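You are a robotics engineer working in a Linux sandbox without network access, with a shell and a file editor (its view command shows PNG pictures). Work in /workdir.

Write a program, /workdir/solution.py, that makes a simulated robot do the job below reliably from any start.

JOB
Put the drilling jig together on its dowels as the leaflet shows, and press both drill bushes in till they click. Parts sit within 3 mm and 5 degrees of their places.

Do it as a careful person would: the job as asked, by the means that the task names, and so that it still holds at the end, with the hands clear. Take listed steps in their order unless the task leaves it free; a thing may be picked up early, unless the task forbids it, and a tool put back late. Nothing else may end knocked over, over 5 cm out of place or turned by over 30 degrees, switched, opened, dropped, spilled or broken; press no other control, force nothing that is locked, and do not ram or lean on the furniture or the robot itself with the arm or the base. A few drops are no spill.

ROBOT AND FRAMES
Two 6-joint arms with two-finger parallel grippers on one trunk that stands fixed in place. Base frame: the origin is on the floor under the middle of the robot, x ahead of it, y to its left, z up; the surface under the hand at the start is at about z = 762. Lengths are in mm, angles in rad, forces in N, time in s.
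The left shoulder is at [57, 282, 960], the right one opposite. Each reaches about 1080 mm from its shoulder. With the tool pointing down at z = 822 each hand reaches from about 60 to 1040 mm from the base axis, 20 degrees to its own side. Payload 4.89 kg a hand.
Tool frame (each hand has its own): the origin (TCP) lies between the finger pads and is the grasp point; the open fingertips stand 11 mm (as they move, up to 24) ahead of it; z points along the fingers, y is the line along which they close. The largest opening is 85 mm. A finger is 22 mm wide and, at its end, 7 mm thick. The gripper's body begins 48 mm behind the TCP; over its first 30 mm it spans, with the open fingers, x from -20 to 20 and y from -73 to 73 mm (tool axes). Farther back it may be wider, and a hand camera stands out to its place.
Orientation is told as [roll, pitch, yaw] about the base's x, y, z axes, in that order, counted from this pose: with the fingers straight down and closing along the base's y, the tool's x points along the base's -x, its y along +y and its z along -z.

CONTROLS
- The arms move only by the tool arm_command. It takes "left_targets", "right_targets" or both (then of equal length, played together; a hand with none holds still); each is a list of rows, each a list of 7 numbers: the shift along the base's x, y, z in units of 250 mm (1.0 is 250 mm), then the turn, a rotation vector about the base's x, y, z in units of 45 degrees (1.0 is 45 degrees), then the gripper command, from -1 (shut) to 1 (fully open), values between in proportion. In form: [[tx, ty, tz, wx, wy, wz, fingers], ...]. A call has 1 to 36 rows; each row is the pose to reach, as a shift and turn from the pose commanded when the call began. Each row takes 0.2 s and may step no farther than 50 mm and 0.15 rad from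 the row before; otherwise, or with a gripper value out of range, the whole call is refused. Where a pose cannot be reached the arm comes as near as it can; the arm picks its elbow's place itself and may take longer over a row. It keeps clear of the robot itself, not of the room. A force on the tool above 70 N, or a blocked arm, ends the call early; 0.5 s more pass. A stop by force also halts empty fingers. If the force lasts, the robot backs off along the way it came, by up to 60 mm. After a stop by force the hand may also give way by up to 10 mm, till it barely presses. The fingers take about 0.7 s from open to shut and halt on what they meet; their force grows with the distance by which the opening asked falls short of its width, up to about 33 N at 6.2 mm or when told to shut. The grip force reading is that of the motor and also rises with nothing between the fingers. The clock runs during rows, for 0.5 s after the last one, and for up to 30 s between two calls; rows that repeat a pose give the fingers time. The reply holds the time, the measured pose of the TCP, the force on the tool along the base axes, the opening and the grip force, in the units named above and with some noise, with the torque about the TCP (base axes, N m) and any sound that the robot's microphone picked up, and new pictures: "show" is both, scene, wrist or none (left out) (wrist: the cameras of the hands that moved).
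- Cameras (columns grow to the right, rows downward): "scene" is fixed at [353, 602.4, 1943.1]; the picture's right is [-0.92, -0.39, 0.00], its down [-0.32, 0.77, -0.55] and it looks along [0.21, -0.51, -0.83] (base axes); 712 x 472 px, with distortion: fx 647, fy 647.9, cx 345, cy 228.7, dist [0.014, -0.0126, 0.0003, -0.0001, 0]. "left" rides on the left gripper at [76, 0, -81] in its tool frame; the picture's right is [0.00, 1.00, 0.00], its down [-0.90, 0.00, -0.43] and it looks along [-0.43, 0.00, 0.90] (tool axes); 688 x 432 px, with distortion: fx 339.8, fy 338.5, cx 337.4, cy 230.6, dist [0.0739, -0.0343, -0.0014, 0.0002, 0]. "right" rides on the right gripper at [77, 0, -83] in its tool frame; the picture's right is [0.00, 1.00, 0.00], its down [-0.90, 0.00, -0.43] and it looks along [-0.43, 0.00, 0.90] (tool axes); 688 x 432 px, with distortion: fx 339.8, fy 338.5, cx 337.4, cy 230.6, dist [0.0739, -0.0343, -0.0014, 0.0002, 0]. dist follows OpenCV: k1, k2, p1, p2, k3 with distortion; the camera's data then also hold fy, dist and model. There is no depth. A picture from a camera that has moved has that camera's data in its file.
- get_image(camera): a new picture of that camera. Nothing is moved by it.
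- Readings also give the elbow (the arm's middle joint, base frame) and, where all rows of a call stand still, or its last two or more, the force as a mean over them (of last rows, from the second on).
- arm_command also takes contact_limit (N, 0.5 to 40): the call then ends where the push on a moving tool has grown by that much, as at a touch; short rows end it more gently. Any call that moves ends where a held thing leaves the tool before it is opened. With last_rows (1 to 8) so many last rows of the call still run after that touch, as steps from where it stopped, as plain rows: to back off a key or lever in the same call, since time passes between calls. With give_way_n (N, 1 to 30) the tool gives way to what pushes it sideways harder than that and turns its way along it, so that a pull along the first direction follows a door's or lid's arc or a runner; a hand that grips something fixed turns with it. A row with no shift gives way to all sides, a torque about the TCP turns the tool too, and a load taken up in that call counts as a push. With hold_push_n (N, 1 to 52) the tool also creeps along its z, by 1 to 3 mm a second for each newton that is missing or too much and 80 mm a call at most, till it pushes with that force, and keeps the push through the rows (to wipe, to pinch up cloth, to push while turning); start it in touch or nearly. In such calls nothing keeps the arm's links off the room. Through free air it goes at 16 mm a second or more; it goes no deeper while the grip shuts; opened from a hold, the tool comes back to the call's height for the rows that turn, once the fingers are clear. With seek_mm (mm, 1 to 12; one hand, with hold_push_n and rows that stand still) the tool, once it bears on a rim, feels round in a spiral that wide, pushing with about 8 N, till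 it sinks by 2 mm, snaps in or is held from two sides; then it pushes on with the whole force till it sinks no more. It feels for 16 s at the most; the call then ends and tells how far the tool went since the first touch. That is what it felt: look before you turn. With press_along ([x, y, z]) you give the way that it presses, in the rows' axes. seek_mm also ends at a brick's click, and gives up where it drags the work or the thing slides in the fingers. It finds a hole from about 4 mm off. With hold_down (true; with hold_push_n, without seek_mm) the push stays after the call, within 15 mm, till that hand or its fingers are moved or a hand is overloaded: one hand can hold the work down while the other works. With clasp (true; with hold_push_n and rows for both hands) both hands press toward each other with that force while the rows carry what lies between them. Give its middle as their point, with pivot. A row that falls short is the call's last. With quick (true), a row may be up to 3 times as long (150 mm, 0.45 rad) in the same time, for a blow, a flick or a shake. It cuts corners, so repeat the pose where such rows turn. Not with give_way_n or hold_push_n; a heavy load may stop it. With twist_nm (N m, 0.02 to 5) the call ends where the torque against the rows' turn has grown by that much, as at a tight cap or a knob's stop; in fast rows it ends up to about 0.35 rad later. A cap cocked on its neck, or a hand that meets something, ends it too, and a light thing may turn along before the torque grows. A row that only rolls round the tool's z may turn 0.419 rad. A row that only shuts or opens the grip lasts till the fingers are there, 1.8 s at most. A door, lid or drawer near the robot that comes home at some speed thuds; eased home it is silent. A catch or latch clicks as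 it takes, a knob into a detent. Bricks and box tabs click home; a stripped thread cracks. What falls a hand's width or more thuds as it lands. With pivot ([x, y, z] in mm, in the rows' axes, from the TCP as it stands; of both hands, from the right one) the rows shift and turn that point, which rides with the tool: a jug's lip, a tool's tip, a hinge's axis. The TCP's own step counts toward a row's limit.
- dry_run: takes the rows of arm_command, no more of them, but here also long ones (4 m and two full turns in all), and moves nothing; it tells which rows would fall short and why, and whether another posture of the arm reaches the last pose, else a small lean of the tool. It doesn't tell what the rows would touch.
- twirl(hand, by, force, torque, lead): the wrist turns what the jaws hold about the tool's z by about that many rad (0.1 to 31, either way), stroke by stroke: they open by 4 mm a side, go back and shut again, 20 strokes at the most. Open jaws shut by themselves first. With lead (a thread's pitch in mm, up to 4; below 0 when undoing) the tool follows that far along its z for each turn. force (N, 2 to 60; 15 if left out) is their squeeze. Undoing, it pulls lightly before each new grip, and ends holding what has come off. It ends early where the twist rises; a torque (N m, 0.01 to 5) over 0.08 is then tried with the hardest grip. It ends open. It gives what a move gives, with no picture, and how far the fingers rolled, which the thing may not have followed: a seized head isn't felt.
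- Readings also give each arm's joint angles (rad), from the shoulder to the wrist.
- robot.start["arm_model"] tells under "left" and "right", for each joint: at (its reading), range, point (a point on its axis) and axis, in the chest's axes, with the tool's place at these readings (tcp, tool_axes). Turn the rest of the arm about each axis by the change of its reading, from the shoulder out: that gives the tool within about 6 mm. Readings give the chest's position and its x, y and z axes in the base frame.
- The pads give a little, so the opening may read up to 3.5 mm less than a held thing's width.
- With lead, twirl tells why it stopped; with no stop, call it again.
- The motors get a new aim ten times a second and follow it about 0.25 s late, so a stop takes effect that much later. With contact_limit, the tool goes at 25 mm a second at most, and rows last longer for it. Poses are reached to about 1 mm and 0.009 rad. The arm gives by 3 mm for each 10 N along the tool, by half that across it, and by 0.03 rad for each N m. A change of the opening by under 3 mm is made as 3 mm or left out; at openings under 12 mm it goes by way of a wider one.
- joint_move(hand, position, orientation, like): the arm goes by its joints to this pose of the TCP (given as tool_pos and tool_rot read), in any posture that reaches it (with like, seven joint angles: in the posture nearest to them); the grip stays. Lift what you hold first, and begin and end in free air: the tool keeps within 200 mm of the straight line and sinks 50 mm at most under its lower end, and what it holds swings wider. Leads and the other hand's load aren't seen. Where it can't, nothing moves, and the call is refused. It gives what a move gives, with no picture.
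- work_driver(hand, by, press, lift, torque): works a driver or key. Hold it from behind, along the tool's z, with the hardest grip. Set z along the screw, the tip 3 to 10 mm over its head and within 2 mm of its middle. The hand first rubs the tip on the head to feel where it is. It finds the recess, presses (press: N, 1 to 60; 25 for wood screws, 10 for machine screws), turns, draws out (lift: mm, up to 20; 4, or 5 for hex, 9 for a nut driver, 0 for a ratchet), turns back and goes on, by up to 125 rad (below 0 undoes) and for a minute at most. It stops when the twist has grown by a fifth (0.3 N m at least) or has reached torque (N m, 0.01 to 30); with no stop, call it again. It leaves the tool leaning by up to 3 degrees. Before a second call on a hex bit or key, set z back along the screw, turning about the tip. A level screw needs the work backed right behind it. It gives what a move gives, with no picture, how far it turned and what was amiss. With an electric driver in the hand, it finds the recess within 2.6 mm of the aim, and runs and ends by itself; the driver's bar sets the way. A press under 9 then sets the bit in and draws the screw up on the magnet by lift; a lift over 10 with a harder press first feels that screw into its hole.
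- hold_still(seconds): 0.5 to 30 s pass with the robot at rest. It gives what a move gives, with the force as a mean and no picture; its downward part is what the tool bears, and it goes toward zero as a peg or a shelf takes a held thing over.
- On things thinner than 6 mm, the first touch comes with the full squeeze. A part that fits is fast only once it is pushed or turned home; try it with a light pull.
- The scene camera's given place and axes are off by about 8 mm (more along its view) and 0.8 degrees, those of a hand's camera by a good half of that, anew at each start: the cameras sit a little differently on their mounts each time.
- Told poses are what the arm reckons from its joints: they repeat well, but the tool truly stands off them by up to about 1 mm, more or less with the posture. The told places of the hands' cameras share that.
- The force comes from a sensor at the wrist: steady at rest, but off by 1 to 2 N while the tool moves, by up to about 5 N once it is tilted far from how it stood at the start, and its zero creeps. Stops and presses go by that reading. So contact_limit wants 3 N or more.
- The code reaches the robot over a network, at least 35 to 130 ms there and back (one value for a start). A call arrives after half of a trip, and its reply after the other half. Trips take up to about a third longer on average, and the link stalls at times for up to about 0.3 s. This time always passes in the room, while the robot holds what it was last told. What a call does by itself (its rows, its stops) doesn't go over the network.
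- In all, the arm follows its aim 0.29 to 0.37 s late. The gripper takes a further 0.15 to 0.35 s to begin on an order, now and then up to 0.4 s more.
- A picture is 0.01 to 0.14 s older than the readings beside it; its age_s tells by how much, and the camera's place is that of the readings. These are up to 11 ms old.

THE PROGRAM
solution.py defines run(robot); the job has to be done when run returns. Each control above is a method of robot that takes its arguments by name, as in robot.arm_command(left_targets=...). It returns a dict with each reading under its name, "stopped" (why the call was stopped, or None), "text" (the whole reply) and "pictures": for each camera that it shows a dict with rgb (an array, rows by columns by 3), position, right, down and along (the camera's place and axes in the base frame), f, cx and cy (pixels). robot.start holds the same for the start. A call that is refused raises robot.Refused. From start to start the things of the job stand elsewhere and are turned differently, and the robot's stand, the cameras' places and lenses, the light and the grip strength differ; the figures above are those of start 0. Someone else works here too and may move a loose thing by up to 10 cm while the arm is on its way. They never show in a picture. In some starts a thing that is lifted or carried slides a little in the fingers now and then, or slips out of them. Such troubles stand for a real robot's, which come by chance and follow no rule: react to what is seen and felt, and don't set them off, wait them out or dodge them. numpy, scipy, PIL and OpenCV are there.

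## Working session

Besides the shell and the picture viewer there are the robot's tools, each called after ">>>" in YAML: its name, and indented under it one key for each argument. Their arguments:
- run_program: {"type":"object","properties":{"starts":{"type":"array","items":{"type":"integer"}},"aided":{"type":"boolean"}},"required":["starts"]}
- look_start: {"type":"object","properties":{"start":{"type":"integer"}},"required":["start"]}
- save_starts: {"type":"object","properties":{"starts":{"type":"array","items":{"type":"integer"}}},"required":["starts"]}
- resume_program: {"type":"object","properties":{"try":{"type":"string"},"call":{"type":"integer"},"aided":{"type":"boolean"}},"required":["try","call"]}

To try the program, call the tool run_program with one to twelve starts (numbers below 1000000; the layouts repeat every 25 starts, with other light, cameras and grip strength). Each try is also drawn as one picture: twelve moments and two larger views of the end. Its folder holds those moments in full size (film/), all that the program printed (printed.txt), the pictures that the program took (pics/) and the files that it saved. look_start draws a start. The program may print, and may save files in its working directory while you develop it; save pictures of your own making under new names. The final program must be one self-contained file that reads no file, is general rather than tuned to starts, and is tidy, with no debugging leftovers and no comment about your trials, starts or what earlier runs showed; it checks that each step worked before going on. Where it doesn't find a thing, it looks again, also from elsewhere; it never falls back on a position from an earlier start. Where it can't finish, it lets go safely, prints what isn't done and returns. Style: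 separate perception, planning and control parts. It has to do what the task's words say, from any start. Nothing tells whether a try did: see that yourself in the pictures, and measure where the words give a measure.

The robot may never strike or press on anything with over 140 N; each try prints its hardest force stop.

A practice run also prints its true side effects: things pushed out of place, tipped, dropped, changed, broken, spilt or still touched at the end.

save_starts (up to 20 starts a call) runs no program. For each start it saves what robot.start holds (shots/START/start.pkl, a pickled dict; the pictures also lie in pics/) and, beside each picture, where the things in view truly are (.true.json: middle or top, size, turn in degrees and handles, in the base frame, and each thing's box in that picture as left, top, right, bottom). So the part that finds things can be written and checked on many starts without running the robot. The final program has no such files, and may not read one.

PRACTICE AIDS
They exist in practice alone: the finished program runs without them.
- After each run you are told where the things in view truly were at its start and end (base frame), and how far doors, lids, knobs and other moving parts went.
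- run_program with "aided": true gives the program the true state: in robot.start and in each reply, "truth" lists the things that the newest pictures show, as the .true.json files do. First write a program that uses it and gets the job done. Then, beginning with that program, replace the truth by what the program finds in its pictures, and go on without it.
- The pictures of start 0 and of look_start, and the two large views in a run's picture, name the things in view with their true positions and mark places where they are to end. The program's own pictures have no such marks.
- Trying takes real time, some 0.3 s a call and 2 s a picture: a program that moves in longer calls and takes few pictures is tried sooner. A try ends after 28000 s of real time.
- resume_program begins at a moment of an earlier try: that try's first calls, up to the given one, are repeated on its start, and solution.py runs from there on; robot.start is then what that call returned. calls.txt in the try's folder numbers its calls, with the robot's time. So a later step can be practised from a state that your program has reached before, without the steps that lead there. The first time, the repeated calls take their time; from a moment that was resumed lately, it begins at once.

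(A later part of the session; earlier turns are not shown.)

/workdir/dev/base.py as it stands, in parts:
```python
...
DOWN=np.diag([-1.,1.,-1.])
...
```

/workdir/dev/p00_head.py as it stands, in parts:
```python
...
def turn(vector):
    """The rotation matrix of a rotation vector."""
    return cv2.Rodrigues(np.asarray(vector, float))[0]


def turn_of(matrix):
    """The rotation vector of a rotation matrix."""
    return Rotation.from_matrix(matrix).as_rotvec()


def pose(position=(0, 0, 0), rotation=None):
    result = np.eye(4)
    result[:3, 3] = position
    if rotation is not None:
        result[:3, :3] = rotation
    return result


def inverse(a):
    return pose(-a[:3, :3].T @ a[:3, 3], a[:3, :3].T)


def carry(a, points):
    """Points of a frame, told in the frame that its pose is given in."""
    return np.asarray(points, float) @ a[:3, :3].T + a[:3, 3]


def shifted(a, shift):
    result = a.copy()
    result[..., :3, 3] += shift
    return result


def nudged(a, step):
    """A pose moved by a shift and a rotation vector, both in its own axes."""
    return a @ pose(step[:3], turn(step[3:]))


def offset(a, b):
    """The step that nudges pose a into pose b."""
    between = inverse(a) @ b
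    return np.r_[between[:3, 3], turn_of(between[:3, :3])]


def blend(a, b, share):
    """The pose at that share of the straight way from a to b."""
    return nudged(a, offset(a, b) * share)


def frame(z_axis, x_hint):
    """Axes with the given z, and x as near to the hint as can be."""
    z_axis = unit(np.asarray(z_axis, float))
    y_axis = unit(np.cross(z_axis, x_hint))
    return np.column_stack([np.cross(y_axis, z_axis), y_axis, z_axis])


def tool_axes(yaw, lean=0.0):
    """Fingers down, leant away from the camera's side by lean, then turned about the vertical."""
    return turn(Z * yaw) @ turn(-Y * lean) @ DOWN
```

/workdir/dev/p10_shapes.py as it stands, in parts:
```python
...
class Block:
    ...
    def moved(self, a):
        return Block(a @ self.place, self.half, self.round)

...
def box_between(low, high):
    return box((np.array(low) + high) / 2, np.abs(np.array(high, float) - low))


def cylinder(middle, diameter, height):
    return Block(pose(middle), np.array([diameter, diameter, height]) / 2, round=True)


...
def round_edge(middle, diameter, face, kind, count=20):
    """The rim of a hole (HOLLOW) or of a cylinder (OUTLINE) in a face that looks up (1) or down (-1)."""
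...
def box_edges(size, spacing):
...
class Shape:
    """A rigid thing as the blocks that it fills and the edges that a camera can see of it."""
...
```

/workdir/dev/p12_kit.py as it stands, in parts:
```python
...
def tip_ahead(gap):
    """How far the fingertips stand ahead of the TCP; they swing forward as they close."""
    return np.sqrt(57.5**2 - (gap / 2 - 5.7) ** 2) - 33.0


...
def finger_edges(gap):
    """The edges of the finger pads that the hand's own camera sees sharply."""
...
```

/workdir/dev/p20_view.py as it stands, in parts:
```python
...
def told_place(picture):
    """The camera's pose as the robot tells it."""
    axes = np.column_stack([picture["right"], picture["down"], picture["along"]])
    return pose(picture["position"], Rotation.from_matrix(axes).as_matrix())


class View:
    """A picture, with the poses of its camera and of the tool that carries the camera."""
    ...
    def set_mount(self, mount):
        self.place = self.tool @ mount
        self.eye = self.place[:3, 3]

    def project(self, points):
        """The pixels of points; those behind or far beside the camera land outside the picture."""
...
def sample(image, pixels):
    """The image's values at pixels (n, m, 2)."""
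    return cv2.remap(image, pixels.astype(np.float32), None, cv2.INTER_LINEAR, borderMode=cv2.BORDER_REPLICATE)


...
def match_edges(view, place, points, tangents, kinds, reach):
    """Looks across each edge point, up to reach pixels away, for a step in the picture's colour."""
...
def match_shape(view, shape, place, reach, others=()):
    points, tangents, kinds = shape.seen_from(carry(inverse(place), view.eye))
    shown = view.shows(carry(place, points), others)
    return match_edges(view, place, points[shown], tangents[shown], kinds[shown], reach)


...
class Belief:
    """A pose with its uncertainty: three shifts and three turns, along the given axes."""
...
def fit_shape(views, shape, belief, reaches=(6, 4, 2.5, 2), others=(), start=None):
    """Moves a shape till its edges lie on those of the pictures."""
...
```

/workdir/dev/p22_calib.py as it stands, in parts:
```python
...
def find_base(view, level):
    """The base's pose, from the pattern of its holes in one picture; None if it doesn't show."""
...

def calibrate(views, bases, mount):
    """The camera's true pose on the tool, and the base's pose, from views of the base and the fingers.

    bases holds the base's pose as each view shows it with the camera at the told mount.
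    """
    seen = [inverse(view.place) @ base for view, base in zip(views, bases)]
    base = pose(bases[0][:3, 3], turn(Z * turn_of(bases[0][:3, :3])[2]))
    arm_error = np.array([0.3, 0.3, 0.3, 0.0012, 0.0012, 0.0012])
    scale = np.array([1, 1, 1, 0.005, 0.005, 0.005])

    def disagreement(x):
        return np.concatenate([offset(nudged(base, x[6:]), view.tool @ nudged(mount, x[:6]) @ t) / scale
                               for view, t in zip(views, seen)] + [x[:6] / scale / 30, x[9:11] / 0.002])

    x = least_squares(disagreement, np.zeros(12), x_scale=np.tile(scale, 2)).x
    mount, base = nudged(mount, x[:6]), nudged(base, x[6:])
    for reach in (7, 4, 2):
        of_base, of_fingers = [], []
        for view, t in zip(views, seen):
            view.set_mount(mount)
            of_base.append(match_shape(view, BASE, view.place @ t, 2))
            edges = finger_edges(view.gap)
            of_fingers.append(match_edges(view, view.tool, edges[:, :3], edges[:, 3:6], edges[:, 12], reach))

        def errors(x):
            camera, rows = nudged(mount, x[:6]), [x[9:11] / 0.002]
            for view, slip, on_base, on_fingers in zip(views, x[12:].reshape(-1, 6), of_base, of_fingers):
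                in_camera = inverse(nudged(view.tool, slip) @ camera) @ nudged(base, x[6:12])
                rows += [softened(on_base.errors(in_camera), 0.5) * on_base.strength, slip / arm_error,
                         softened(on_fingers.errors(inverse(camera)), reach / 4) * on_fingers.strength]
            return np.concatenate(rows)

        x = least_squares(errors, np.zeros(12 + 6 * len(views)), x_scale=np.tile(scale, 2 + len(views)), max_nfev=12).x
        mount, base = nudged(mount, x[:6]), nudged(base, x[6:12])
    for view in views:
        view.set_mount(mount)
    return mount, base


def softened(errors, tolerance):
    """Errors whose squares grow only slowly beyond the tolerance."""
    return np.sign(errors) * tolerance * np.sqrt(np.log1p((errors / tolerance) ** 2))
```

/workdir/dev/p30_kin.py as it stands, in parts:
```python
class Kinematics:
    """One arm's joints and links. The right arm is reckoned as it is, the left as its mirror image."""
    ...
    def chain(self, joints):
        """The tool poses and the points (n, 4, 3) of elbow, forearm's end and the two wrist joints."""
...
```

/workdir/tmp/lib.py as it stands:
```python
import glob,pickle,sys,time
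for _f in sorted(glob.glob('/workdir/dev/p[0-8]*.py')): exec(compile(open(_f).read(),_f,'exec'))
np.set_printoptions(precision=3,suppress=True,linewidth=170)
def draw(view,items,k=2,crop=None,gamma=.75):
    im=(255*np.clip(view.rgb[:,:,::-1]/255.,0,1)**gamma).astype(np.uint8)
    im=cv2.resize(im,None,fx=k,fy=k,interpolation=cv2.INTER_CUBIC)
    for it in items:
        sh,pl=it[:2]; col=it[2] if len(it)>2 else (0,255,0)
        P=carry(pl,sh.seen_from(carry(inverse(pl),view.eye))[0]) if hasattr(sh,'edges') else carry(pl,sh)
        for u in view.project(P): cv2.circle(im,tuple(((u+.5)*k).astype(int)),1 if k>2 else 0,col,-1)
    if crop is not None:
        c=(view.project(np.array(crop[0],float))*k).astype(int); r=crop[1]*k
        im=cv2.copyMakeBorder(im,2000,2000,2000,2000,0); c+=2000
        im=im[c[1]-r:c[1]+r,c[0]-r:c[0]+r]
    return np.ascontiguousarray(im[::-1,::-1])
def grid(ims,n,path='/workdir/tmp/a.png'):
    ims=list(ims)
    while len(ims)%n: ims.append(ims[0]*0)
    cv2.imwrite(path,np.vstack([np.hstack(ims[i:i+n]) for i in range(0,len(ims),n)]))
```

```bash
cd /workdir; python3 - <<'E'
s=open('dev/p22_calib.py').read()
a=s.index('def calibrate'); b=s.index('def softened')
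s=s[:a]+'''def calibrate(views, bases, mount):
    """How the camera and the gripper truly sit in the told tool frame, and the base's pose.

    bases holds the base's pose as each view shows it with the camera at the told mount.
    """
    seen = [inverse(view.place) @ base for view, base in zip(views, bases)]
    base, gripper = pose(bases[0][:3, 3], turn(Z * turn_of(bases[0][:3, :3])[2])), np.eye(4)
    arm_error = np.array([0.3, 0.3, 0.3, 0.0012, 0.0012, 0.0012])
    gripper_error = np.array([0.6, 0.6, 0.4, 0.002, 0.002, 0.002])
    scale = np.array([1, 1, 1, 0.005, 0.005, 0.005])

    def disagreement(x):
        return np.concatenate([offset(nudged(base, x[6:]), view.tool @ nudged(mount, x[:6]) @ t) / scale
                               for view, t in zip(views, seen)] + [x[:6] / scale / 30, x[9:11] / 0.002])

    x = least_squares(disagreement, np.zeros(12), x_scale=np.tile(scale, 2)).x
    mount, base = nudged(mount, x[:6]), nudged(base, x[6:])
    for reach in (8, 4, 2):
        of_base, of_fingers = [], []
        for view, t in zip(views, seen):
            view.set_mount(mount)
            of_base.append(match_shape(view, BASE, view.place @ t, 2))
            edges = finger_edges(view.gap)
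            of_fingers.append(match_edges(view, view.tool @ gripper, edges[:, :3], edges[:, 3:6], edges[:, 12], reach))

        def errors(x):
            camera, fingers = nudged(mount, x[:6]), nudged(gripper, x[12:18])
            rows = [x[9:11] / 0.002, offset(np.eye(4), fingers) / gripper_error]
            for view, slip, on_base, on_fingers in zip(views, x[18:].reshape(-1, 6), of_base, of_fingers):
                in_camera = inverse(nudged(view.tool, slip) @ camera) @ nudged(base, x[6:12])
                rows += [softened(on_base.errors(in_camera), 0.5) * on_base.strength, slip / arm_error,
                         softened(on_fingers.errors(inverse(camera) @ fingers), reach / 4) * on_fingers.strength]
            return np.concatenate(rows)

        x = least_squares(errors, np.zeros(18 + 6 * len(views)), x_scale=np.tile(scale, 3 + len(views)), max_nfev=12).x
        mount, base, gripper = nudged(mount, x[:6]), nudged(base, x[6:12]), nudged(gripper, x[12:18])
    return mount, gripper, base


'''+s[b:]
open('dev/p22_calib.py','w').write(s)
E
cat > tmp/cal2.py <<'E'
exec(open('tmp/lib.py').read())
for run in ('004_start0','004_start7'):
  S=pickle.load(open(f'runs/{run}/shots.pkl','rb'))
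  for side in ('right','left'):
    V=[s for s in S if s['side']==side]
    tools=[pose(v['pos'],Rotation.from_euler('xyz',v['rot']).as_matrix()@DOWN) for v in V]
    M=inverse(tools[0])@told_place(V[0]['pic'])
    views=[View(v['pic'],M,told_place(v['pic'])@inverse(M),v['gap']) for v in V]
    bases=[find_base(v,798) for v in views]; print(run,side)
    views,bases=zip(*[(v,b) for v,b in zip(views,bases) if b is not None])
    res={}
    for name,idx in (('few',[0,1,3,6,8]),('all',range(len(views)))):
        for v in views: v.set_mount(M)
        m,G,b=calibrate([views[i] for i in idx],[bases[i] for i in idx],M)
        print('  %-5s'%name,'G',G[:3,3],np.degrees(turn_of(G[:3,:3])),'tcp in cam',carry(inverse(m)@G,[0,0,20]),'base',b[:3,3]-V[0]['o'],np.degrees(turn_of(b[:3,:3])))
    for v in views: v.set_mount(m)
    for i in (0,1,3):
        v=views[i]; e=finger_edges(v.gap); mm=match_edges(v,v.tool@G,e[:,:3],e[:,3:6],e[:,12],2)
        key=np.r_[0,np.cumsum(np.linalg.norm(np.diff(e[:,:3],axis=0),axis=1)>2.2)]
        print('   finger shifts',v.gap,np.array([np.median(mm.shifts[key==k]) for k in np.unique(key)]))
    F=[fit_shape([v],BASE,Belief(b,(2,2,2,.002,.002,.005))) for v in views]
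    print('   per view base err',np.array([offset(b,f.place)[:3] for f in F]).T.round(2))
    pickle.dump((m,G,b,M),open(f'tmp/mount_{run}_{side}.pkl','wb'))
E
python3 tmp/cal2.py
```

```text
004_start0 right
  few   G [-0.668  0.625 -0.139] [-0.024 -0.011  0.011] tcp in cam [  5.549  21.142 127.7  ] base [  0.751   0.436 798.242] [ 0.042 -0.061  0.04 ]
  all   G [-0.793  0.633 -0.173] [-0.025 -0.019  0.026] tcp in cam [  5.544  21.163 127.8  ] base [  0.776   0.497 798.342] [ 0.055 -0.064  0.031]
   finger shifts 85.2 [-0.115  0.111  0.325  0.212  0.112 -0.24  -0.248 -0.254]
   finger shifts 42.4 [ 0.147  0.335  0.183  0.034 -0.1   -0.138 -0.245  0.408]
   finger shifts 10.0 [-0.066  0.347  0.003 -0.411]
   per view base err [[ 0.02  0.04 -0.    0.08 -0.08  0.04  0.    0.01 -0.1   0.1   0.02  0.04 -0.01 -0.2 ]
 [-0.14 -0.08  0.05 -0.12  0.1  -0.05  0.02  0.16  0.01  0.02  0.01  0.03 -0.04 -0.01]
 [-0.2  -0.04 -0.01  0.09 -0.1   0.07  0.1   0.03  0.13 -0.05  0.01 -0.02 -0.03  0.23]]
004_start0 left
  few   G [0.054 0.219 0.03 ] [-0.026 -0.009  0.014] tcp in cam [ -3.073  29.214 137.01 ] base [ -0.382  -0.681 798.281] [-0.006 -0.049  0.014]
  all   G [-0.098  0.139  0.249] [-0.057 -0.013  0.035] tcp in cam [ -3.065  29.246 137.153] base [ -0.434  -0.735 798.124] [-0.015 -0.063 -0.028]
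   finger shifts 85.2 [-0.432  0.134  0.353  0.258  0.342 -0.176 -0.548 -0.382]
   finger shifts 42.4 [-0.024  0.114  0.307  0.282 -0.06  -0.303 -0.482 -0.12 ]
   finger shifts 10.0 [-0.72  -0.05   1.913 -0.019]
   per view base err [[ 0.12 -0.   -0.12  0.2  -0.03 -0.15  0.09  0.01 -0.02  0.11 -0.07 -0.01 -0.15]
 [ 0.01 -0.15  0.01  0.01 -0.05 -0.01  0.17 -0.09  0.05  0.08 -0.16  0.12  0.04]
 [-0.03  0.07  0.08  0.09  0.03 -0.05  0.03 -0.1   0.09 -0.2   0.16 -0.   -0.08]]
004_start7 right
  few   G [ 0.767  0.493 -0.007] [0.002 0.073 0.003] tcp in cam [ -0.956  21.035 132.173] base [ -0.583   0.344 798.452] [0.04  0.055 0.062]
  all   G [ 0.813  0.546 -0.041] [0.009 0.135 0.029] tcp in cam [ -0.963  21.021 132.254] base [ -0.722   0.369 798.642] [0.012 0.063 0.021]
   finger shifts 85.1 [-0.407  0.802  0.354  0.237  0.24  -0.607 -0.344 -0.223]
   finger shifts 43.1 [-0.108 -0.055  0.026 -0.062  0.106 -0.234 -0.118  0.059]
   finger shifts 10.1 [-0.169  0.279  0.397 -0.164]
   per view base err [[ 0.07  0.18  0.01  0.02 -0.11 -0.12  0.   -0.25 -0.02  0.19 -0.19  0.09  0.22]
 [-0.11  0.07 -0.07  0.03 -0.33  0.08  0.01  0.06  0.03 -0.04 -0.1   0.2   0.21]
 [-0.02 -0.17 -0.04 -0.2   0.3   0.16  0.34 -0.1  -0.14  0.15  0.08 -0.02 -0.2 ]]
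004_start7 left
  few   G [0.306 0.04  0.004] [ 0.009  0.028 -0.01 ] tcp in cam [ -0.856  23.135 124.173] base [ -0.632  -0.262 796.77 ] [ 0.007  0.144 -0.093]
  all   G [0.224 0.036 0.179] [ 0.032  0.022 -0.039] tcp in cam [ -0.846  23.15  124.155] base [ -0.612  -0.398 796.624] [-0.012  0.181 -0.05 ]
   finger shifts 85.1 [-0.36   0.07  -0.073 -0.172  0.898  0.132 -0.058  0.038]
   finger shifts 42.4 [-0.071 -0.295 -0.179 -0.326  0.095  0.066 -0.073  0.118]
   finger shifts 10.1 [-1.409 -0.275  1.841  0.296]
   per view base err [[ 0.09  0.08  0.15  0.07 -0.15  0.14  0.03 -0.03 -0.05  0.13 -0.02 -0.23 -0.16 -0.11]
 [ 0.12  0.11  0.09  0.09 -0.23  0.14  0.15 -0.31 -0.05 -0.18 -0.11 -0.03  0.16 -0.06]
 [-0.14 -0.03  0.01 -0.12 -0.12  0.36  0.14 -0.15 -0.02  0.21  0.06 -0.01 -0.17  0.14]]
```

```bash
cd /workdir; cat >> tmp/lib.py <<'E'
def old_views(run,file,calrun):
    out=[]
    for s in pickle.load(open(f'/workdir/runs/{run}/{file}','rb')):
        if isinstance(s,tuple):
            pic=s[0]; side='right' if len(out)<11 else 'left'; gap=85.2
        else: pic,side,gap=s['pic'],s['side'],s['gap']
        m,G,b,M=pickle.load(open(f'/workdir/tmp/mount_{calrun}_{side}.pkl','rb'))
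        v=View(pic,inverse(G)@m,told_place(pic)@inverse(M)@G,gap); v.base=b; out.append(v)
    return out
def ortho(v,z,xr,yr,k=4,step=10):
    xs=np.arange(xr[1],xr[0],-1/k); ys=np.arange(yr[1],yr[0],-1/k)
    P=np.stack(np.broadcast_arrays(xs[:,None],ys[None],z),-1)
    im=sample(v.rgb,v.project(carry(v.base,P)))
    im=np.ascontiguousarray((255*(im[:,:,::-1]/255.)**.75).astype(np.uint8))
    for x in range(-400,400,step):
        for y in range(-500,500,step):
            cv2.circle(im,(int((yr[1]-y)*k),int((xr[1]-x)*k)),2 if x%50==0 and y%50==0 else 1,(255,0,0) if x%50==0 and y%50==0 else (0,0,0),-1)
    return im
E
cat > tmp/m1.py <<'E'
exec(open('tmp/lib.py').read())
V=old_views('003_start0','shots_e1.pkl','004_start0')
grid([ortho(V[11],-4,(-100,50),(100,320)),ortho(V[13],-4,(-100,50),(100,320)),
ortho(V[8],-10,(-100,50),(-320,-100)),ortho(V[10],-10,(-100,50),(-320,-100)),ortho(V[11],-24,(-130,20),(100,320)),ortho(V[9],-24,(50,200),(-370,-150))],2)
E
python3 tmp/m1.py
```

```text
(no output)
```

View /workdir/tmp/a.png

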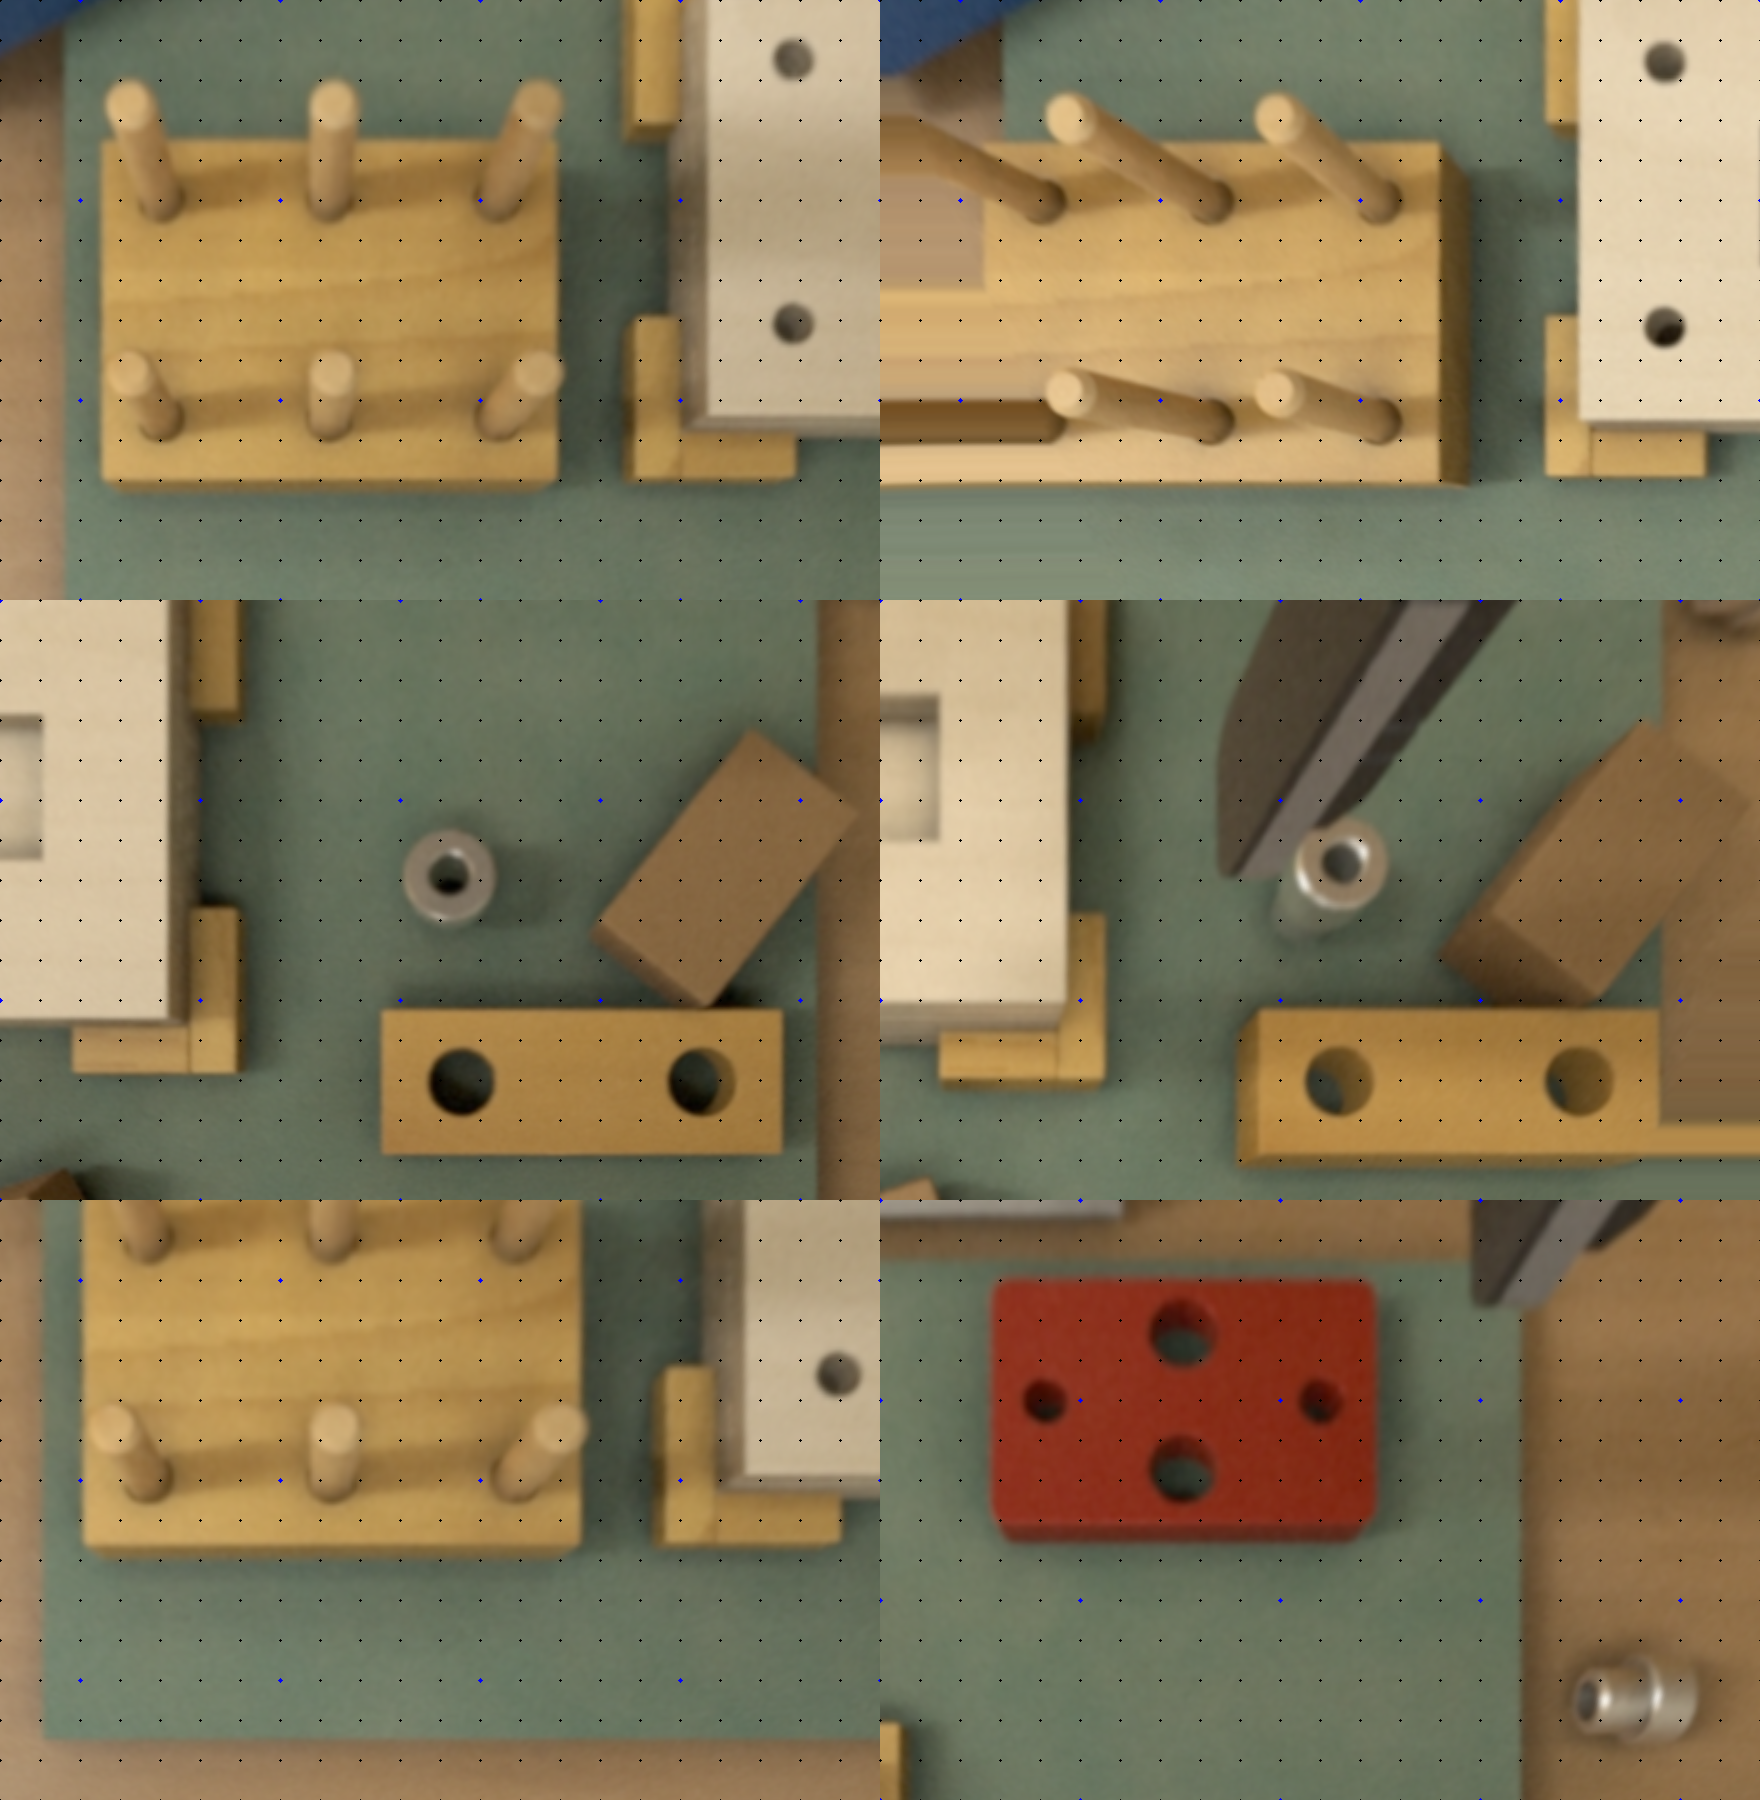

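```bash
cd /workdir; cat > tmp/m2.py <<'E'
exec(open('tmp/lib.py').read())
V=old_views('003_start0','shots_e1.pkl','004_start0')
W=old_views('004_start7','shots.pkl','004_start7')
def bush(D=21.,d=15.6,hc=9.,H=21.,bore=10):
    t=H/2
    return Shape([cylinder((0,0,t-hc/2),D,hc),cylinder((0,0,-hc/2),d,H-hc)],np.vstack([round_edge(Z*t,D,1,OUTLINE,28),round_edge(Z*(t-hc),D,-1,OUTLINE,28),round_edge(-Z*t,d,-1,OUTLINE,24),round_edge(Z*t,bore,1,HOLLOW,12),round_edge(-Z*t,bore,-1,HOLLOW,12)]))
dow=Shape([cylinder((0,0,0),10,58),],np.vstack([round_edge(Z*29.5,9.5,1,OUTLINE)]))
b=bush(); B=V[8].base
ims=[]
def show(views,sh,p,sp,r=26):
    f=fit_shape(views,sh,Belief(p,sp)); print(carry(inverse(views[0].base),f.place[:3,3]),f.place[:3,2],f.support)
    for v in views: ims.append(draw(v,[(sh,f.place)],8,(f.place[:3,3],r+4),1))
show([V[8],V[9]],b,B@pose((75,-338,-25.5),frame(-Y,X)),(3,3,1,.1,.1,.1))
show([V[6],V[8]],b,B@pose((-20,-212,-13.5)),(3,3,1,.01,.01,.1))
show([W[1],W[2],W[3]],b,W[1].base@pose((89,-115,-13.5)),(3,3,1,.01,.01,.1))
show([W[13]],b,W[1].base@pose((-127,-5,-26),frame((-.96,0,.26),Y)),(3,3,1,.1,.1,.3))
show([V[11],V[12],V[13]],dow,V[11].base@pose((0,238,6)),(1,1,1,.01,.01,.01))
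show([V[7]],dow,V[7].base@pose((0,196,6)),(1,1,1,.01,.01,.01))
grid(ims,4)
E
python3 tmp/m2.py
```

```text
[  75.024 -338.185  -25.875] [-0.032 -0.997  0.068] 0.5814675469649302
[ -20.519 -211.912  -13.549] [-0.002 -0.     1.   ] 0.657823068076872
[  89.026 -115.195  -14.578] [-0.003  0.     1.   ] 0.577917557397535
[-126.117   -4.678  -25.919] [-0.975  0.005  0.224] 0.6412628646001733
[  0.311 238.004   4.612] [-0.003  0.     1.   ] 0.5898768966863115
[ -0.038 195.658   5.79 ] [-0.002 -0.002  1.   ] 0.5575175988957627
```

View /workdir/tmp/a.png

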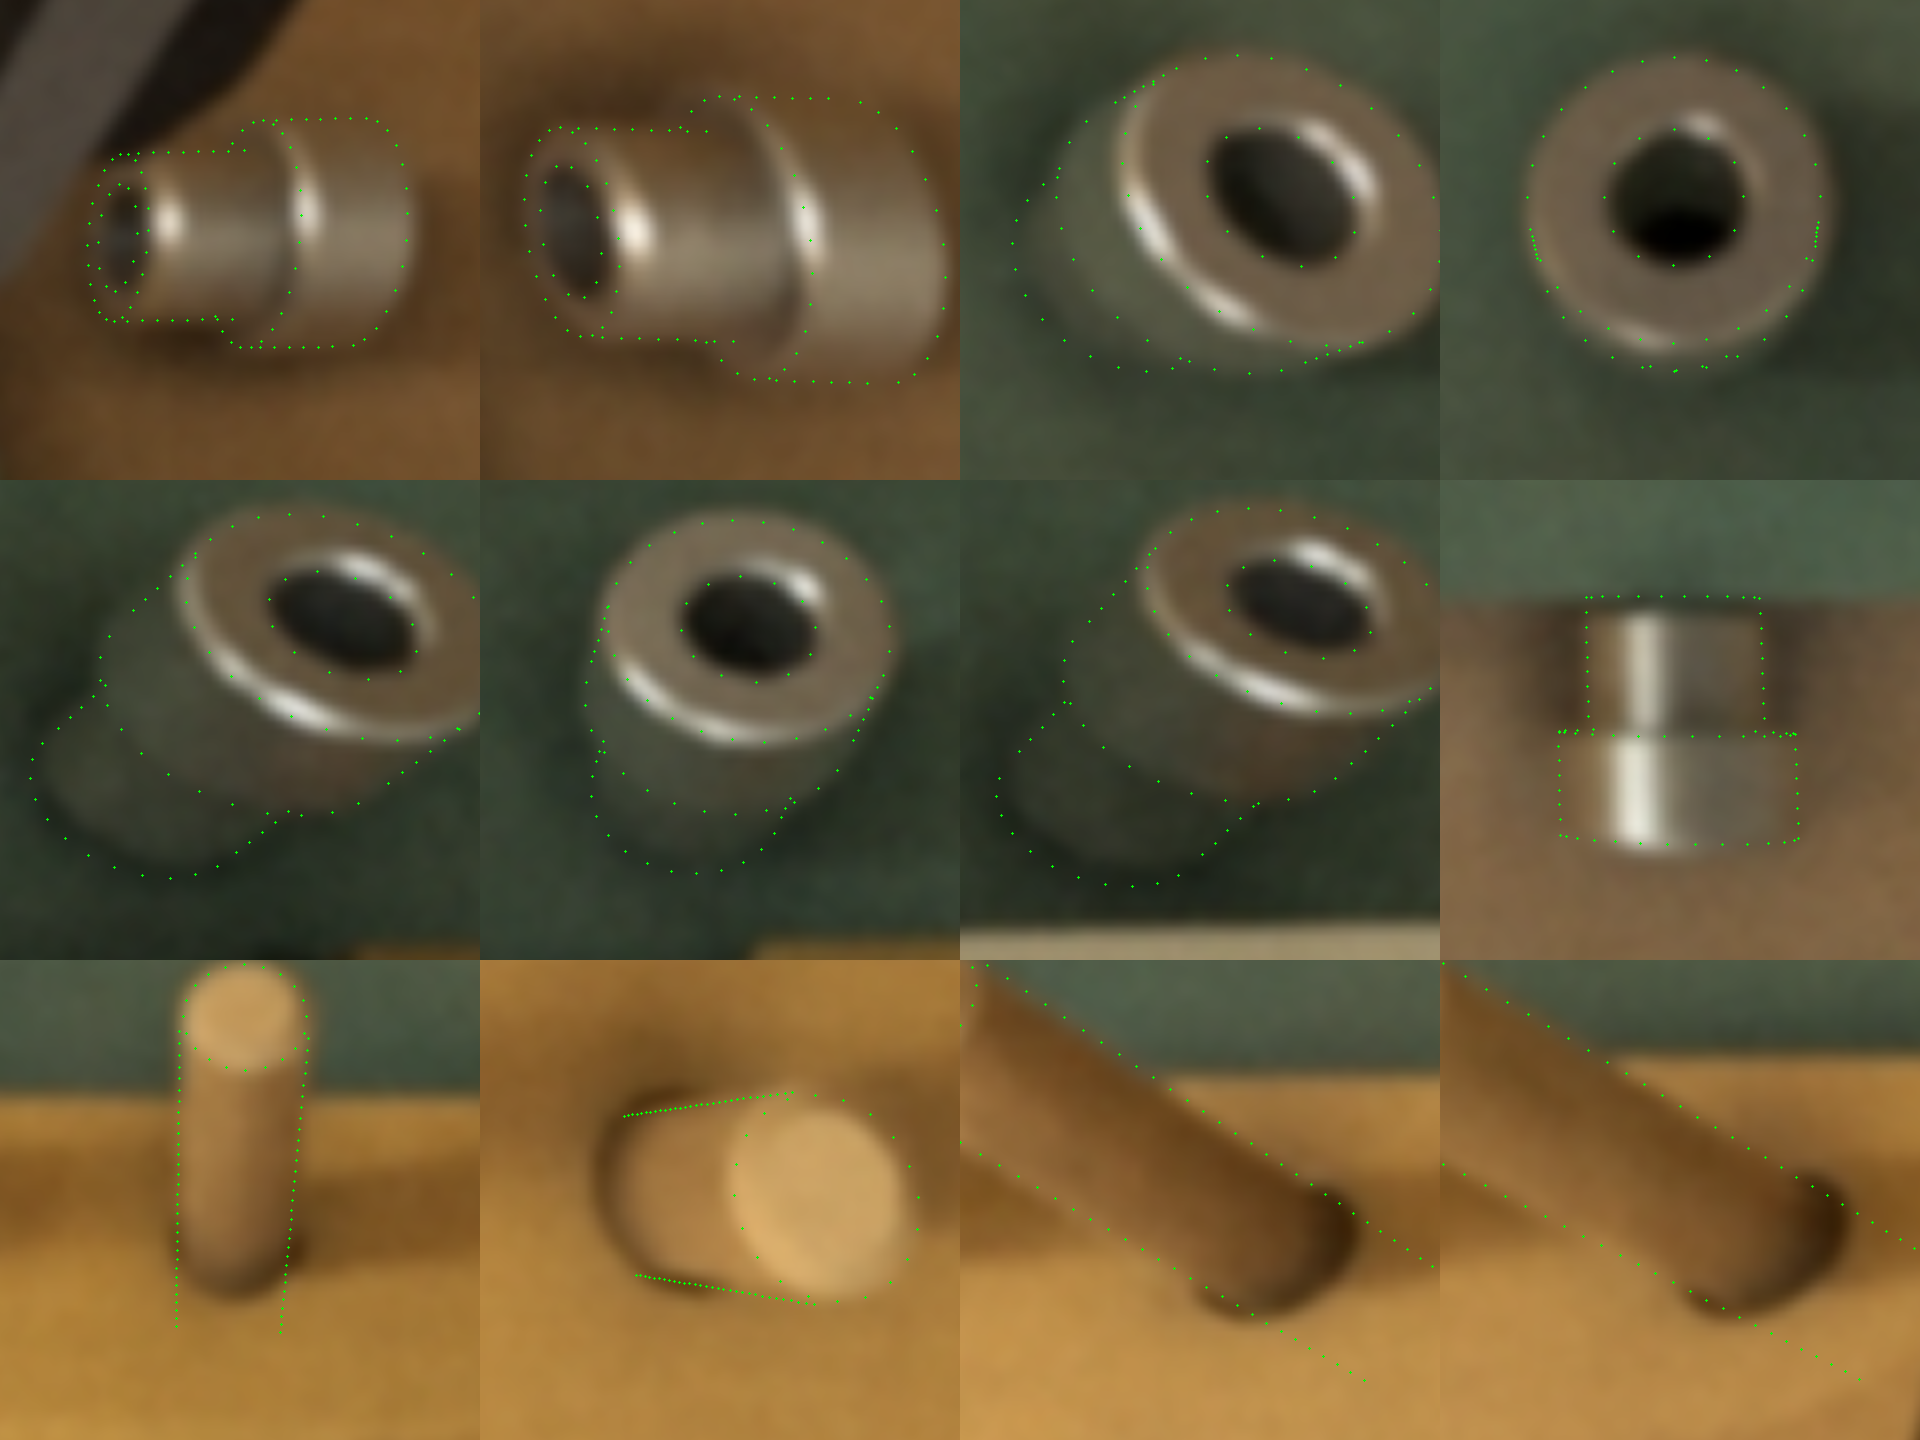

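```bash
cd /workdir; cat > dev/p14_parts.py <<'E'
def drilled(size, holes, spacing):
    """A box with holes (x, y, diameter) through it along its z."""
    rims = [round_edge(np.array([x, y, face * size[2] / 2]), diameter, face, HOLLOW)
            for x, y, diameter in holes for face in (1, -1)]
    return Shape([box((0, 0, 0), size)], np.vstack([box_edges(size, spacing)] + rims))


def bar(length, hole):
    return drilled((length, 26, 30), [(hole, 0, 10.4), (-hole, 0, 10.4)], 3 + length / 80)


def bridge():
    shape = drilled((91, 58, 12), [(32.5, 0, 10.4), (-32.5, 0, 10.4), (0, 16, 16), (0, -16, 16)], 3.5)
    off_corner = (np.abs(shape.edges[:, 0]) < 41) | (np.abs(shape.edges[:, 1]) < 24.5)
    return Shape(shape.blocks, shape.edges[off_corner])


def dowel():
    return Shape([cylinder((0, 0, 0), 10, 59)],
                 np.vstack([round_edge(Z * 29.5 * face, 9.2, face, OUTLINE) for face in (1, -1)]))


def bush():
    rims = [round_edge(Z * 10.2, 21.6, 1, OUTLINE, 28), round_edge(Z * 0.7, 21.6, -1, OUTLINE, 24),
            round_edge(Z * -10.2, 15.2, -1, OUTLINE, 24)]
    bores = [round_edge(Z * 10.0 * face, 10, face, HOLLOW, 14) for face in (1, -1)]
    return Shape([cylinder((0, 0, 5.5), 22, 10), cylinder((0, 0, -5), 16, 11)], np.vstack(rims + bores))


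E
cat > dev/p40_arm.py <<'E'
# ======================================================================================
# Control: one arm
# ======================================================================================

OPEN, SHUT = 85.0, 0.0
ROWS_PER_CALL, ROW_SHIFT, ROW_TURN = 36, 40.0, 0.13


class Arm:
    """Moves one hand. Its poses are those of the true gripper, once it is calibrated."""

    def __init__(self, robot, side):
        self.robot, self.side = robot, side
        self.kinematics = Kinematics(robot.start, side)
        self.reading = robot.start
        self.opening = OPEN
        self.gripper = np.eye(4)
        self.told_mount = inverse(self.pose) @ told_place(robot.start["pictures"][side])
        self.mount = self.told_mount

    def read(self, name):
        return np.array(self.reading[f"{self.side}_{name}"], float)

    @property
    def pose(self):
        axes = Rotation.from_euler("xyz", self.read("tool_rot")).as_matrix() @ DOWN
        return pose(self.read("tool_pos"), axes) @ self.gripper

    @property
    def joints(self):
        return np.delete(self.read("joint angles"), 2)

    @property
    def gap(self):
        return float(self.read("finger_gap"))

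    @property
    def force(self):
        return self.read("contact_force")

    def set_calibration(self, mount, gripper):
        self.gripper, self.mount = gripper, inverse(gripper) @ mount

    def command(self, steps, **options):
        """Plays steps (shift and turn from where the call begins); returns why it stopped, or None."""
        fingers = np.clip(2 * self.opening / OPEN - 1, -1, 1)
        rows = [[*map(float, step[:3] / 250), *map(float, step[3:] / (np.pi / 4)), float(fingers)] for step in steps]
        self.reading = self.robot.arm_command(**{f"{self.side}_targets": rows}, **options)
        return self.reading["stopped"]

    def follow(self, waypoints, settle=1, **options):
        """Moves through the poses on straight ways; returns why it stopped, or None."""
        rows, last = [], self.pose
        for target in waypoints:
            step = offset(last, target)
            count = int(max(np.linalg.norm(step[:3]) / ROW_SHIFT, np.linalg.norm(step[3:]) / ROW_TURN)) + 1
            rows += [blend(last, target, (k + 1) / count) for k in range(count)]
            last = target
        rows += [last] * settle
        told, origin = inverse(self.gripper), self.pose
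        for first in range(0, len(rows), ROWS_PER_CALL):
            part, begin = [row @ told for row in rows[first:first + ROWS_PER_CALL]], origin @ told
            stopped = self.command([np.r_[row[:3, 3] - begin[:3, 3], turn_of(row[:3, :3] @ begin[:3, :3].T)]
                                    for row in part], **options)
            if stopped:
                return stopped
            origin = part[-1] @ self.gripper
        return None

    def shift(self, way, pace=ROW_SHIFT, **options):
        """Moves the commanded pose along a straight way, pace mm a row; returns why it stopped, or None."""
        count = min(int(np.linalg.norm(way) / pace) + 1, ROWS_PER_CALL)
        return self.command([np.r_[np.array(way) * (k + 1) / count, 0, 0, 0] for k in range(count)], **options)

    def set_opening(self, opening):
        self.opening = opening
        self.command([np.zeros(6)] * 2)

    def rest(self):
        self.reading = self.robot.hold_still(seconds=0.5)

    def look(self):
        picture = self.robot.get_image(camera=self.side)["pictures"][self.side]
        return View(picture, self.mount, told_place(picture) @ inverse(self.told_mount) @ self.gripper, self.gap)


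E
cat > dev/xlib.py <<'E'
import pickle,time
np.set_printoptions(precision=2,suppress=True,linewidth=170)
LOG=open('log.txt','w')
def log(*a): print(*a,file=LOG); LOG.flush()
SAVED=[]
def keep(tag,view,**kw): SAVED.append(dict(tag=tag,rgb=view.rgb.astype(np.float16),focal=view.focal,centre=view.centre,lens=view.lens,tool=view.tool,place=view.place,gap=view.gap,**kw))
def dump(): pickle.dump(SAVED,open('views.pkl','wb'))
def jpath(arm,T):
    a=arm.kinematics.joints(arm.pose)[0]; b=arm.kinematics.joints(T)[0]
    n=int(np.abs(b-a).max()/0.05)+1
    P=arm.kinematics.chain(a+(b-a)*np.linspace(0,1,n+1)[1:,None])[0]
    return arm.follow(list(P[1::2])+[T])
def quick_cal(arm,o):
    sg=1 if arm.side=='left' else -1
    views=[]
    for p,yaw,lean,g in (((10,10,110),0,0,85),((0,50,90),0,0,42),((-10,30,120),sg*80,0,85),((-10,20,110),-sg*60,-20,60)):
        arm.opening=g; jpath(arm,pose(o+p,tool_axes(rad(yaw),rad(lean)))); arm.rest(); views.append(arm.look())
    bases=[find_base(v,o[2]) for v in views]
    m,G,b=calibrate(views,bases,arm.mount); arm.set_calibration(m,G); arm.base=b
    log(arm.side,'cal',G[:3,3],b[:3,3]-o)
def st(arm,tag):
    r=arm.reading
    extra=[l for l in r['text'].splitlines() if not l.startswith(('left_','right_','chest','time_s','left joints','right joints'))]
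    log('  ',tag,'t',r['time_s'],'tcp',carry(inverse(arm.base),arm.pose[:3,3]),'F',arm.force,'M',arm.read('moment'),'gap',arm.gap,r['stopped'],extra)
E
cat > dev/e3.py <<'E'
PADS=drilled((60,34,20),[],3); DOW=dowel(); BUSH=bush()
def pick(arm,shape,P,yaw,width,tipz,offs=0):
    """top grasp; tipz: height of tips rel. part centre"""
    arm.opening=width+14
    T=pose(P[:3,3]+Z*(tipz+tip_ahead(width)),tool_axes(yaw))
    arm.follow([shifted(arm.pose,Z*max(0,900-arm.pose[2,3]))]); jpath(arm,shifted(T,Z*60)); 
    v=arm.look(); oth=[box_between((-70,181,-24),(15,295,-4)).moved(arm.base)] if shape is DOW else []
    f=fit_shape([v],shape,Belief(P,(1.5,1.5,.3,.003,.003,.03)),others=oth); keep('pre',v,part=f.place)
    log('pick fit',f.place[:3,3]-P[:3,3],f.support)
    P=f.place; T=pose(P[:3,3]+Z*(tipz+tip_ahead(width)),tool_axes(yaw))
    arm.follow([shifted(T,Z*25),T],contact_limit=10); st(arm,'down')
    arm.set_opening(SHUT); st(arm,'shut')
    grasp=inverse(arm.pose)@P
    arm.shift(Z*5,1.7); st(arm,'lift5')
    arm.shift(Z*75); st(arm,'lift')
    return grasp
def inhand(arm,v,shape,grasp):
    g=grasp.copy(); g[1,3]=0
    f=fit_shape([v],shape,Belief(v.tool@g,(1,.15,1,.003,.02,.003),v.tool[:3,:3]))
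    new=inverse(v.tool)@f.place
    log('  inhand d',new[:3,3]-grasp[:3,3],np.degrees(turn_of(new[:3,:3]@grasp[:3,:3].T)),round(f.support,2),f.count)
    return new
def place(arm,shape,grasp,goal,entry,err=(0,0,0),limit=8):
    G=arm.base@goal
    jpath(arm,shifted(G@inverse(grasp),Z*(entry+35))); arm.follow([shifted(G@inverse(grasp),Z*(entry+6))],settle=2)
    for i in range(2):
        v=arm.look(); grasp=inhand(arm,v,shape,grasp)
        fb=fit_shape([v],BASE,Belief(arm.base,(.4,.4,.3,.001,.001,.002)),(3,2),others=shape.at(v.tool@grasp)+PLACED(arm))
        keep('hover',v,part=v.tool@grasp,base=fb.place)
        log('  base d',offset(arm.base,fb.place)[:3],round(fb.support,2),fb.count)
        T=shifted(fb.place@goal@inverse(grasp),Z*(entry+(6 if i==0 else 3))+err)
        d=offset(v.tool,T); log('  corr',v.tool[:3,:3]@d[:3],np.degrees(d[3:]))
        arm.follow([T],settle=2); log('  left',T[:3,3]-arm.pose[:3,3])
    arm.shift(-Z*(entry+7),2,contact_limit=limit); st(arm,'insert')
    log('  part at',carry(inverse(arm.base),(arm.pose@grasp)[:3,3])-goal[:3,3])
    return grasp
DONE=[]
def PLACED(arm): return [b for sh,g in DONE for b in sh.at(arm.base@g)]
def release(arm,width,shape,goal):
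    arm.set_opening(width+8); st(arm,'open'); arm.shift(Z*55); DONE.append((shape,goal))
    log('  truth',[(t['name'],np.array(t['centre'])-[715,-70,798],t['tilt']) for t in arm.reading['truth'] if np.linalg.norm(np.array(t['centre'])-carry(arm.base,goal[:3,3]))<15 and 'jig' not in t['name']])
def run(robot):
  try:
    L,R=Arm(robot,'left'),Arm(robot,'right'); o=np.array([715,-70,798.])
    park=lambda a: jpath(a,pose((450,480 if a is L else -480,1050),DOWN))
    park(R); quick_cal(L,o); park(L); quick_cal(R,o)
    g=pick(R,PADS,R.base@pose((-18,-280,-14),turn(Z*rad(142))),rad(-38),34,1.5)
    goal=pose(POCKETS[1],turn(Z*rad(90))); g=place(R,PADS,g,goal,10); release(R,34,PADS,goal); keep('after',R.look())
    park(R)
    slots=[(x,y) for y in (196,238,280) for x in (0,-55)]
    for k,(h,s) in enumerate(zip(HOLES,slots)):
        log('DOWEL',k)
        g=pick(L,DOW,L.base@pose((*s,6)),0,10,8)
        goal=pose(h+Z*12); g=place(L,DOW,g,goal,18,err=np.array([(0,0,0),(0,0,0),(.6,0,0),(0,.6,0),(-1,0,0),(0,0,0)][k])); release(L,10,DOW,goal)
    keep('after',L.look())
  finally: dump()
E
cat dev/p[0-8]*.py dev/xlib.py dev/e3.py > solution.py
```

```text
(no output)
```

>>> run_program:
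  starts: [0]
  aided: true

```text
start 0: the program ran to its end; ended at 228 s after 141 calls; force stops 0; side effects: none; picture: runs/005_start0/film.png
truly, at the start (base frame, mm): backing pad middle [588.0, -177.0, 781.0], turned 20.0 degrees; backing pad middle [697.0, -350.0, 784.0], turned 142.0 degrees; long dowel middle [660.0, 210.0, 804.0], turned -90.0 degrees; long dowel middle [660.0, 168.0, 804.0], turned -90.0 degrees; long dowel middle [660.0, 126.0, 804.0], turned -90.0 degrees; long dowel middle [715.0, 210.0, 804.0], turned -90.0 degrees; long dowel middle [715.0, 168.0, 804.0], turned -90.0 degrees; long dowel middle [715.0, 126.0, 804.0], turned -90.0 degrees; long fence middle [865.0, -50.0, 789.0], turned -90.0 degrees; short guide middle [796.0, 228.0, 789.0], turned 119.0 degrees; end stop middle [813.0, -70.0, 789.0], turned -90.0 degrees; bush bridge middle [858.0, -295.0, 780.0], turned 0.0 degrees; drill bush middle [695.0, -282.0, 784.0], turned 81.0 degrees; drill bush middle [790.0, -408.0, 772.0], turned 2.0 degrees; jig base middle [715.0, -70.0, 786.0], turned -90.0 degrees; drill bit middle [850.0, 381.0, 826.0], turned -90.0 degrees
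truly, at the end (base frame, mm): backing pad middle [588.0, -177.0, 781.0], turned 20.0 degrees; backing pad middle [715.0, 2.0, 804.0], turned 90.0 degrees; long dowel middle [682.0, 54.0, 825.0], turned -90.0 degrees; long dowel middle [682.0, -59.0, 824.0], turned -64.0 degrees; long dowel middle [747.0, 0.0, 824.0], turned -91.0 degrees; long dowel middle [682.0, 0.0, 821.0], turned -90.0 degrees; long dowel middle [744.0, 80.0, 814.0], turned -100.0 degrees; long dowel middle [747.0, -160.0, 821.0], turned -90.0 degrees; long fence middle [865.0, -50.0, 789.0], turned -90.0 degrees; short guide middle [796.0, 228.0, 789.0], turned 119.0 degrees; end stop middle [813.0, -70.0, 789.0], turned -90.0 degrees; bush bridge middle [858.0, -295.0, 780.0], turned 0.0 degrees; drill bush middle [695.0, -282.0, 784.0], turned 81.0 degrees; drill bush middle [790.0, -408.0, 772.0], turned 2.0 degrees; jig base middle [714.0, -70.0, 786.0], turned -90.0 degrees; drilling jig board middle [750.0, -70.0, 778.0], turned -90.0 degrees
truly, parts that move: extraction switch turns from 0 (shut) to 90 (open) degrees: 0 at the start, 0 to 0 on the way, 0 at the end
```

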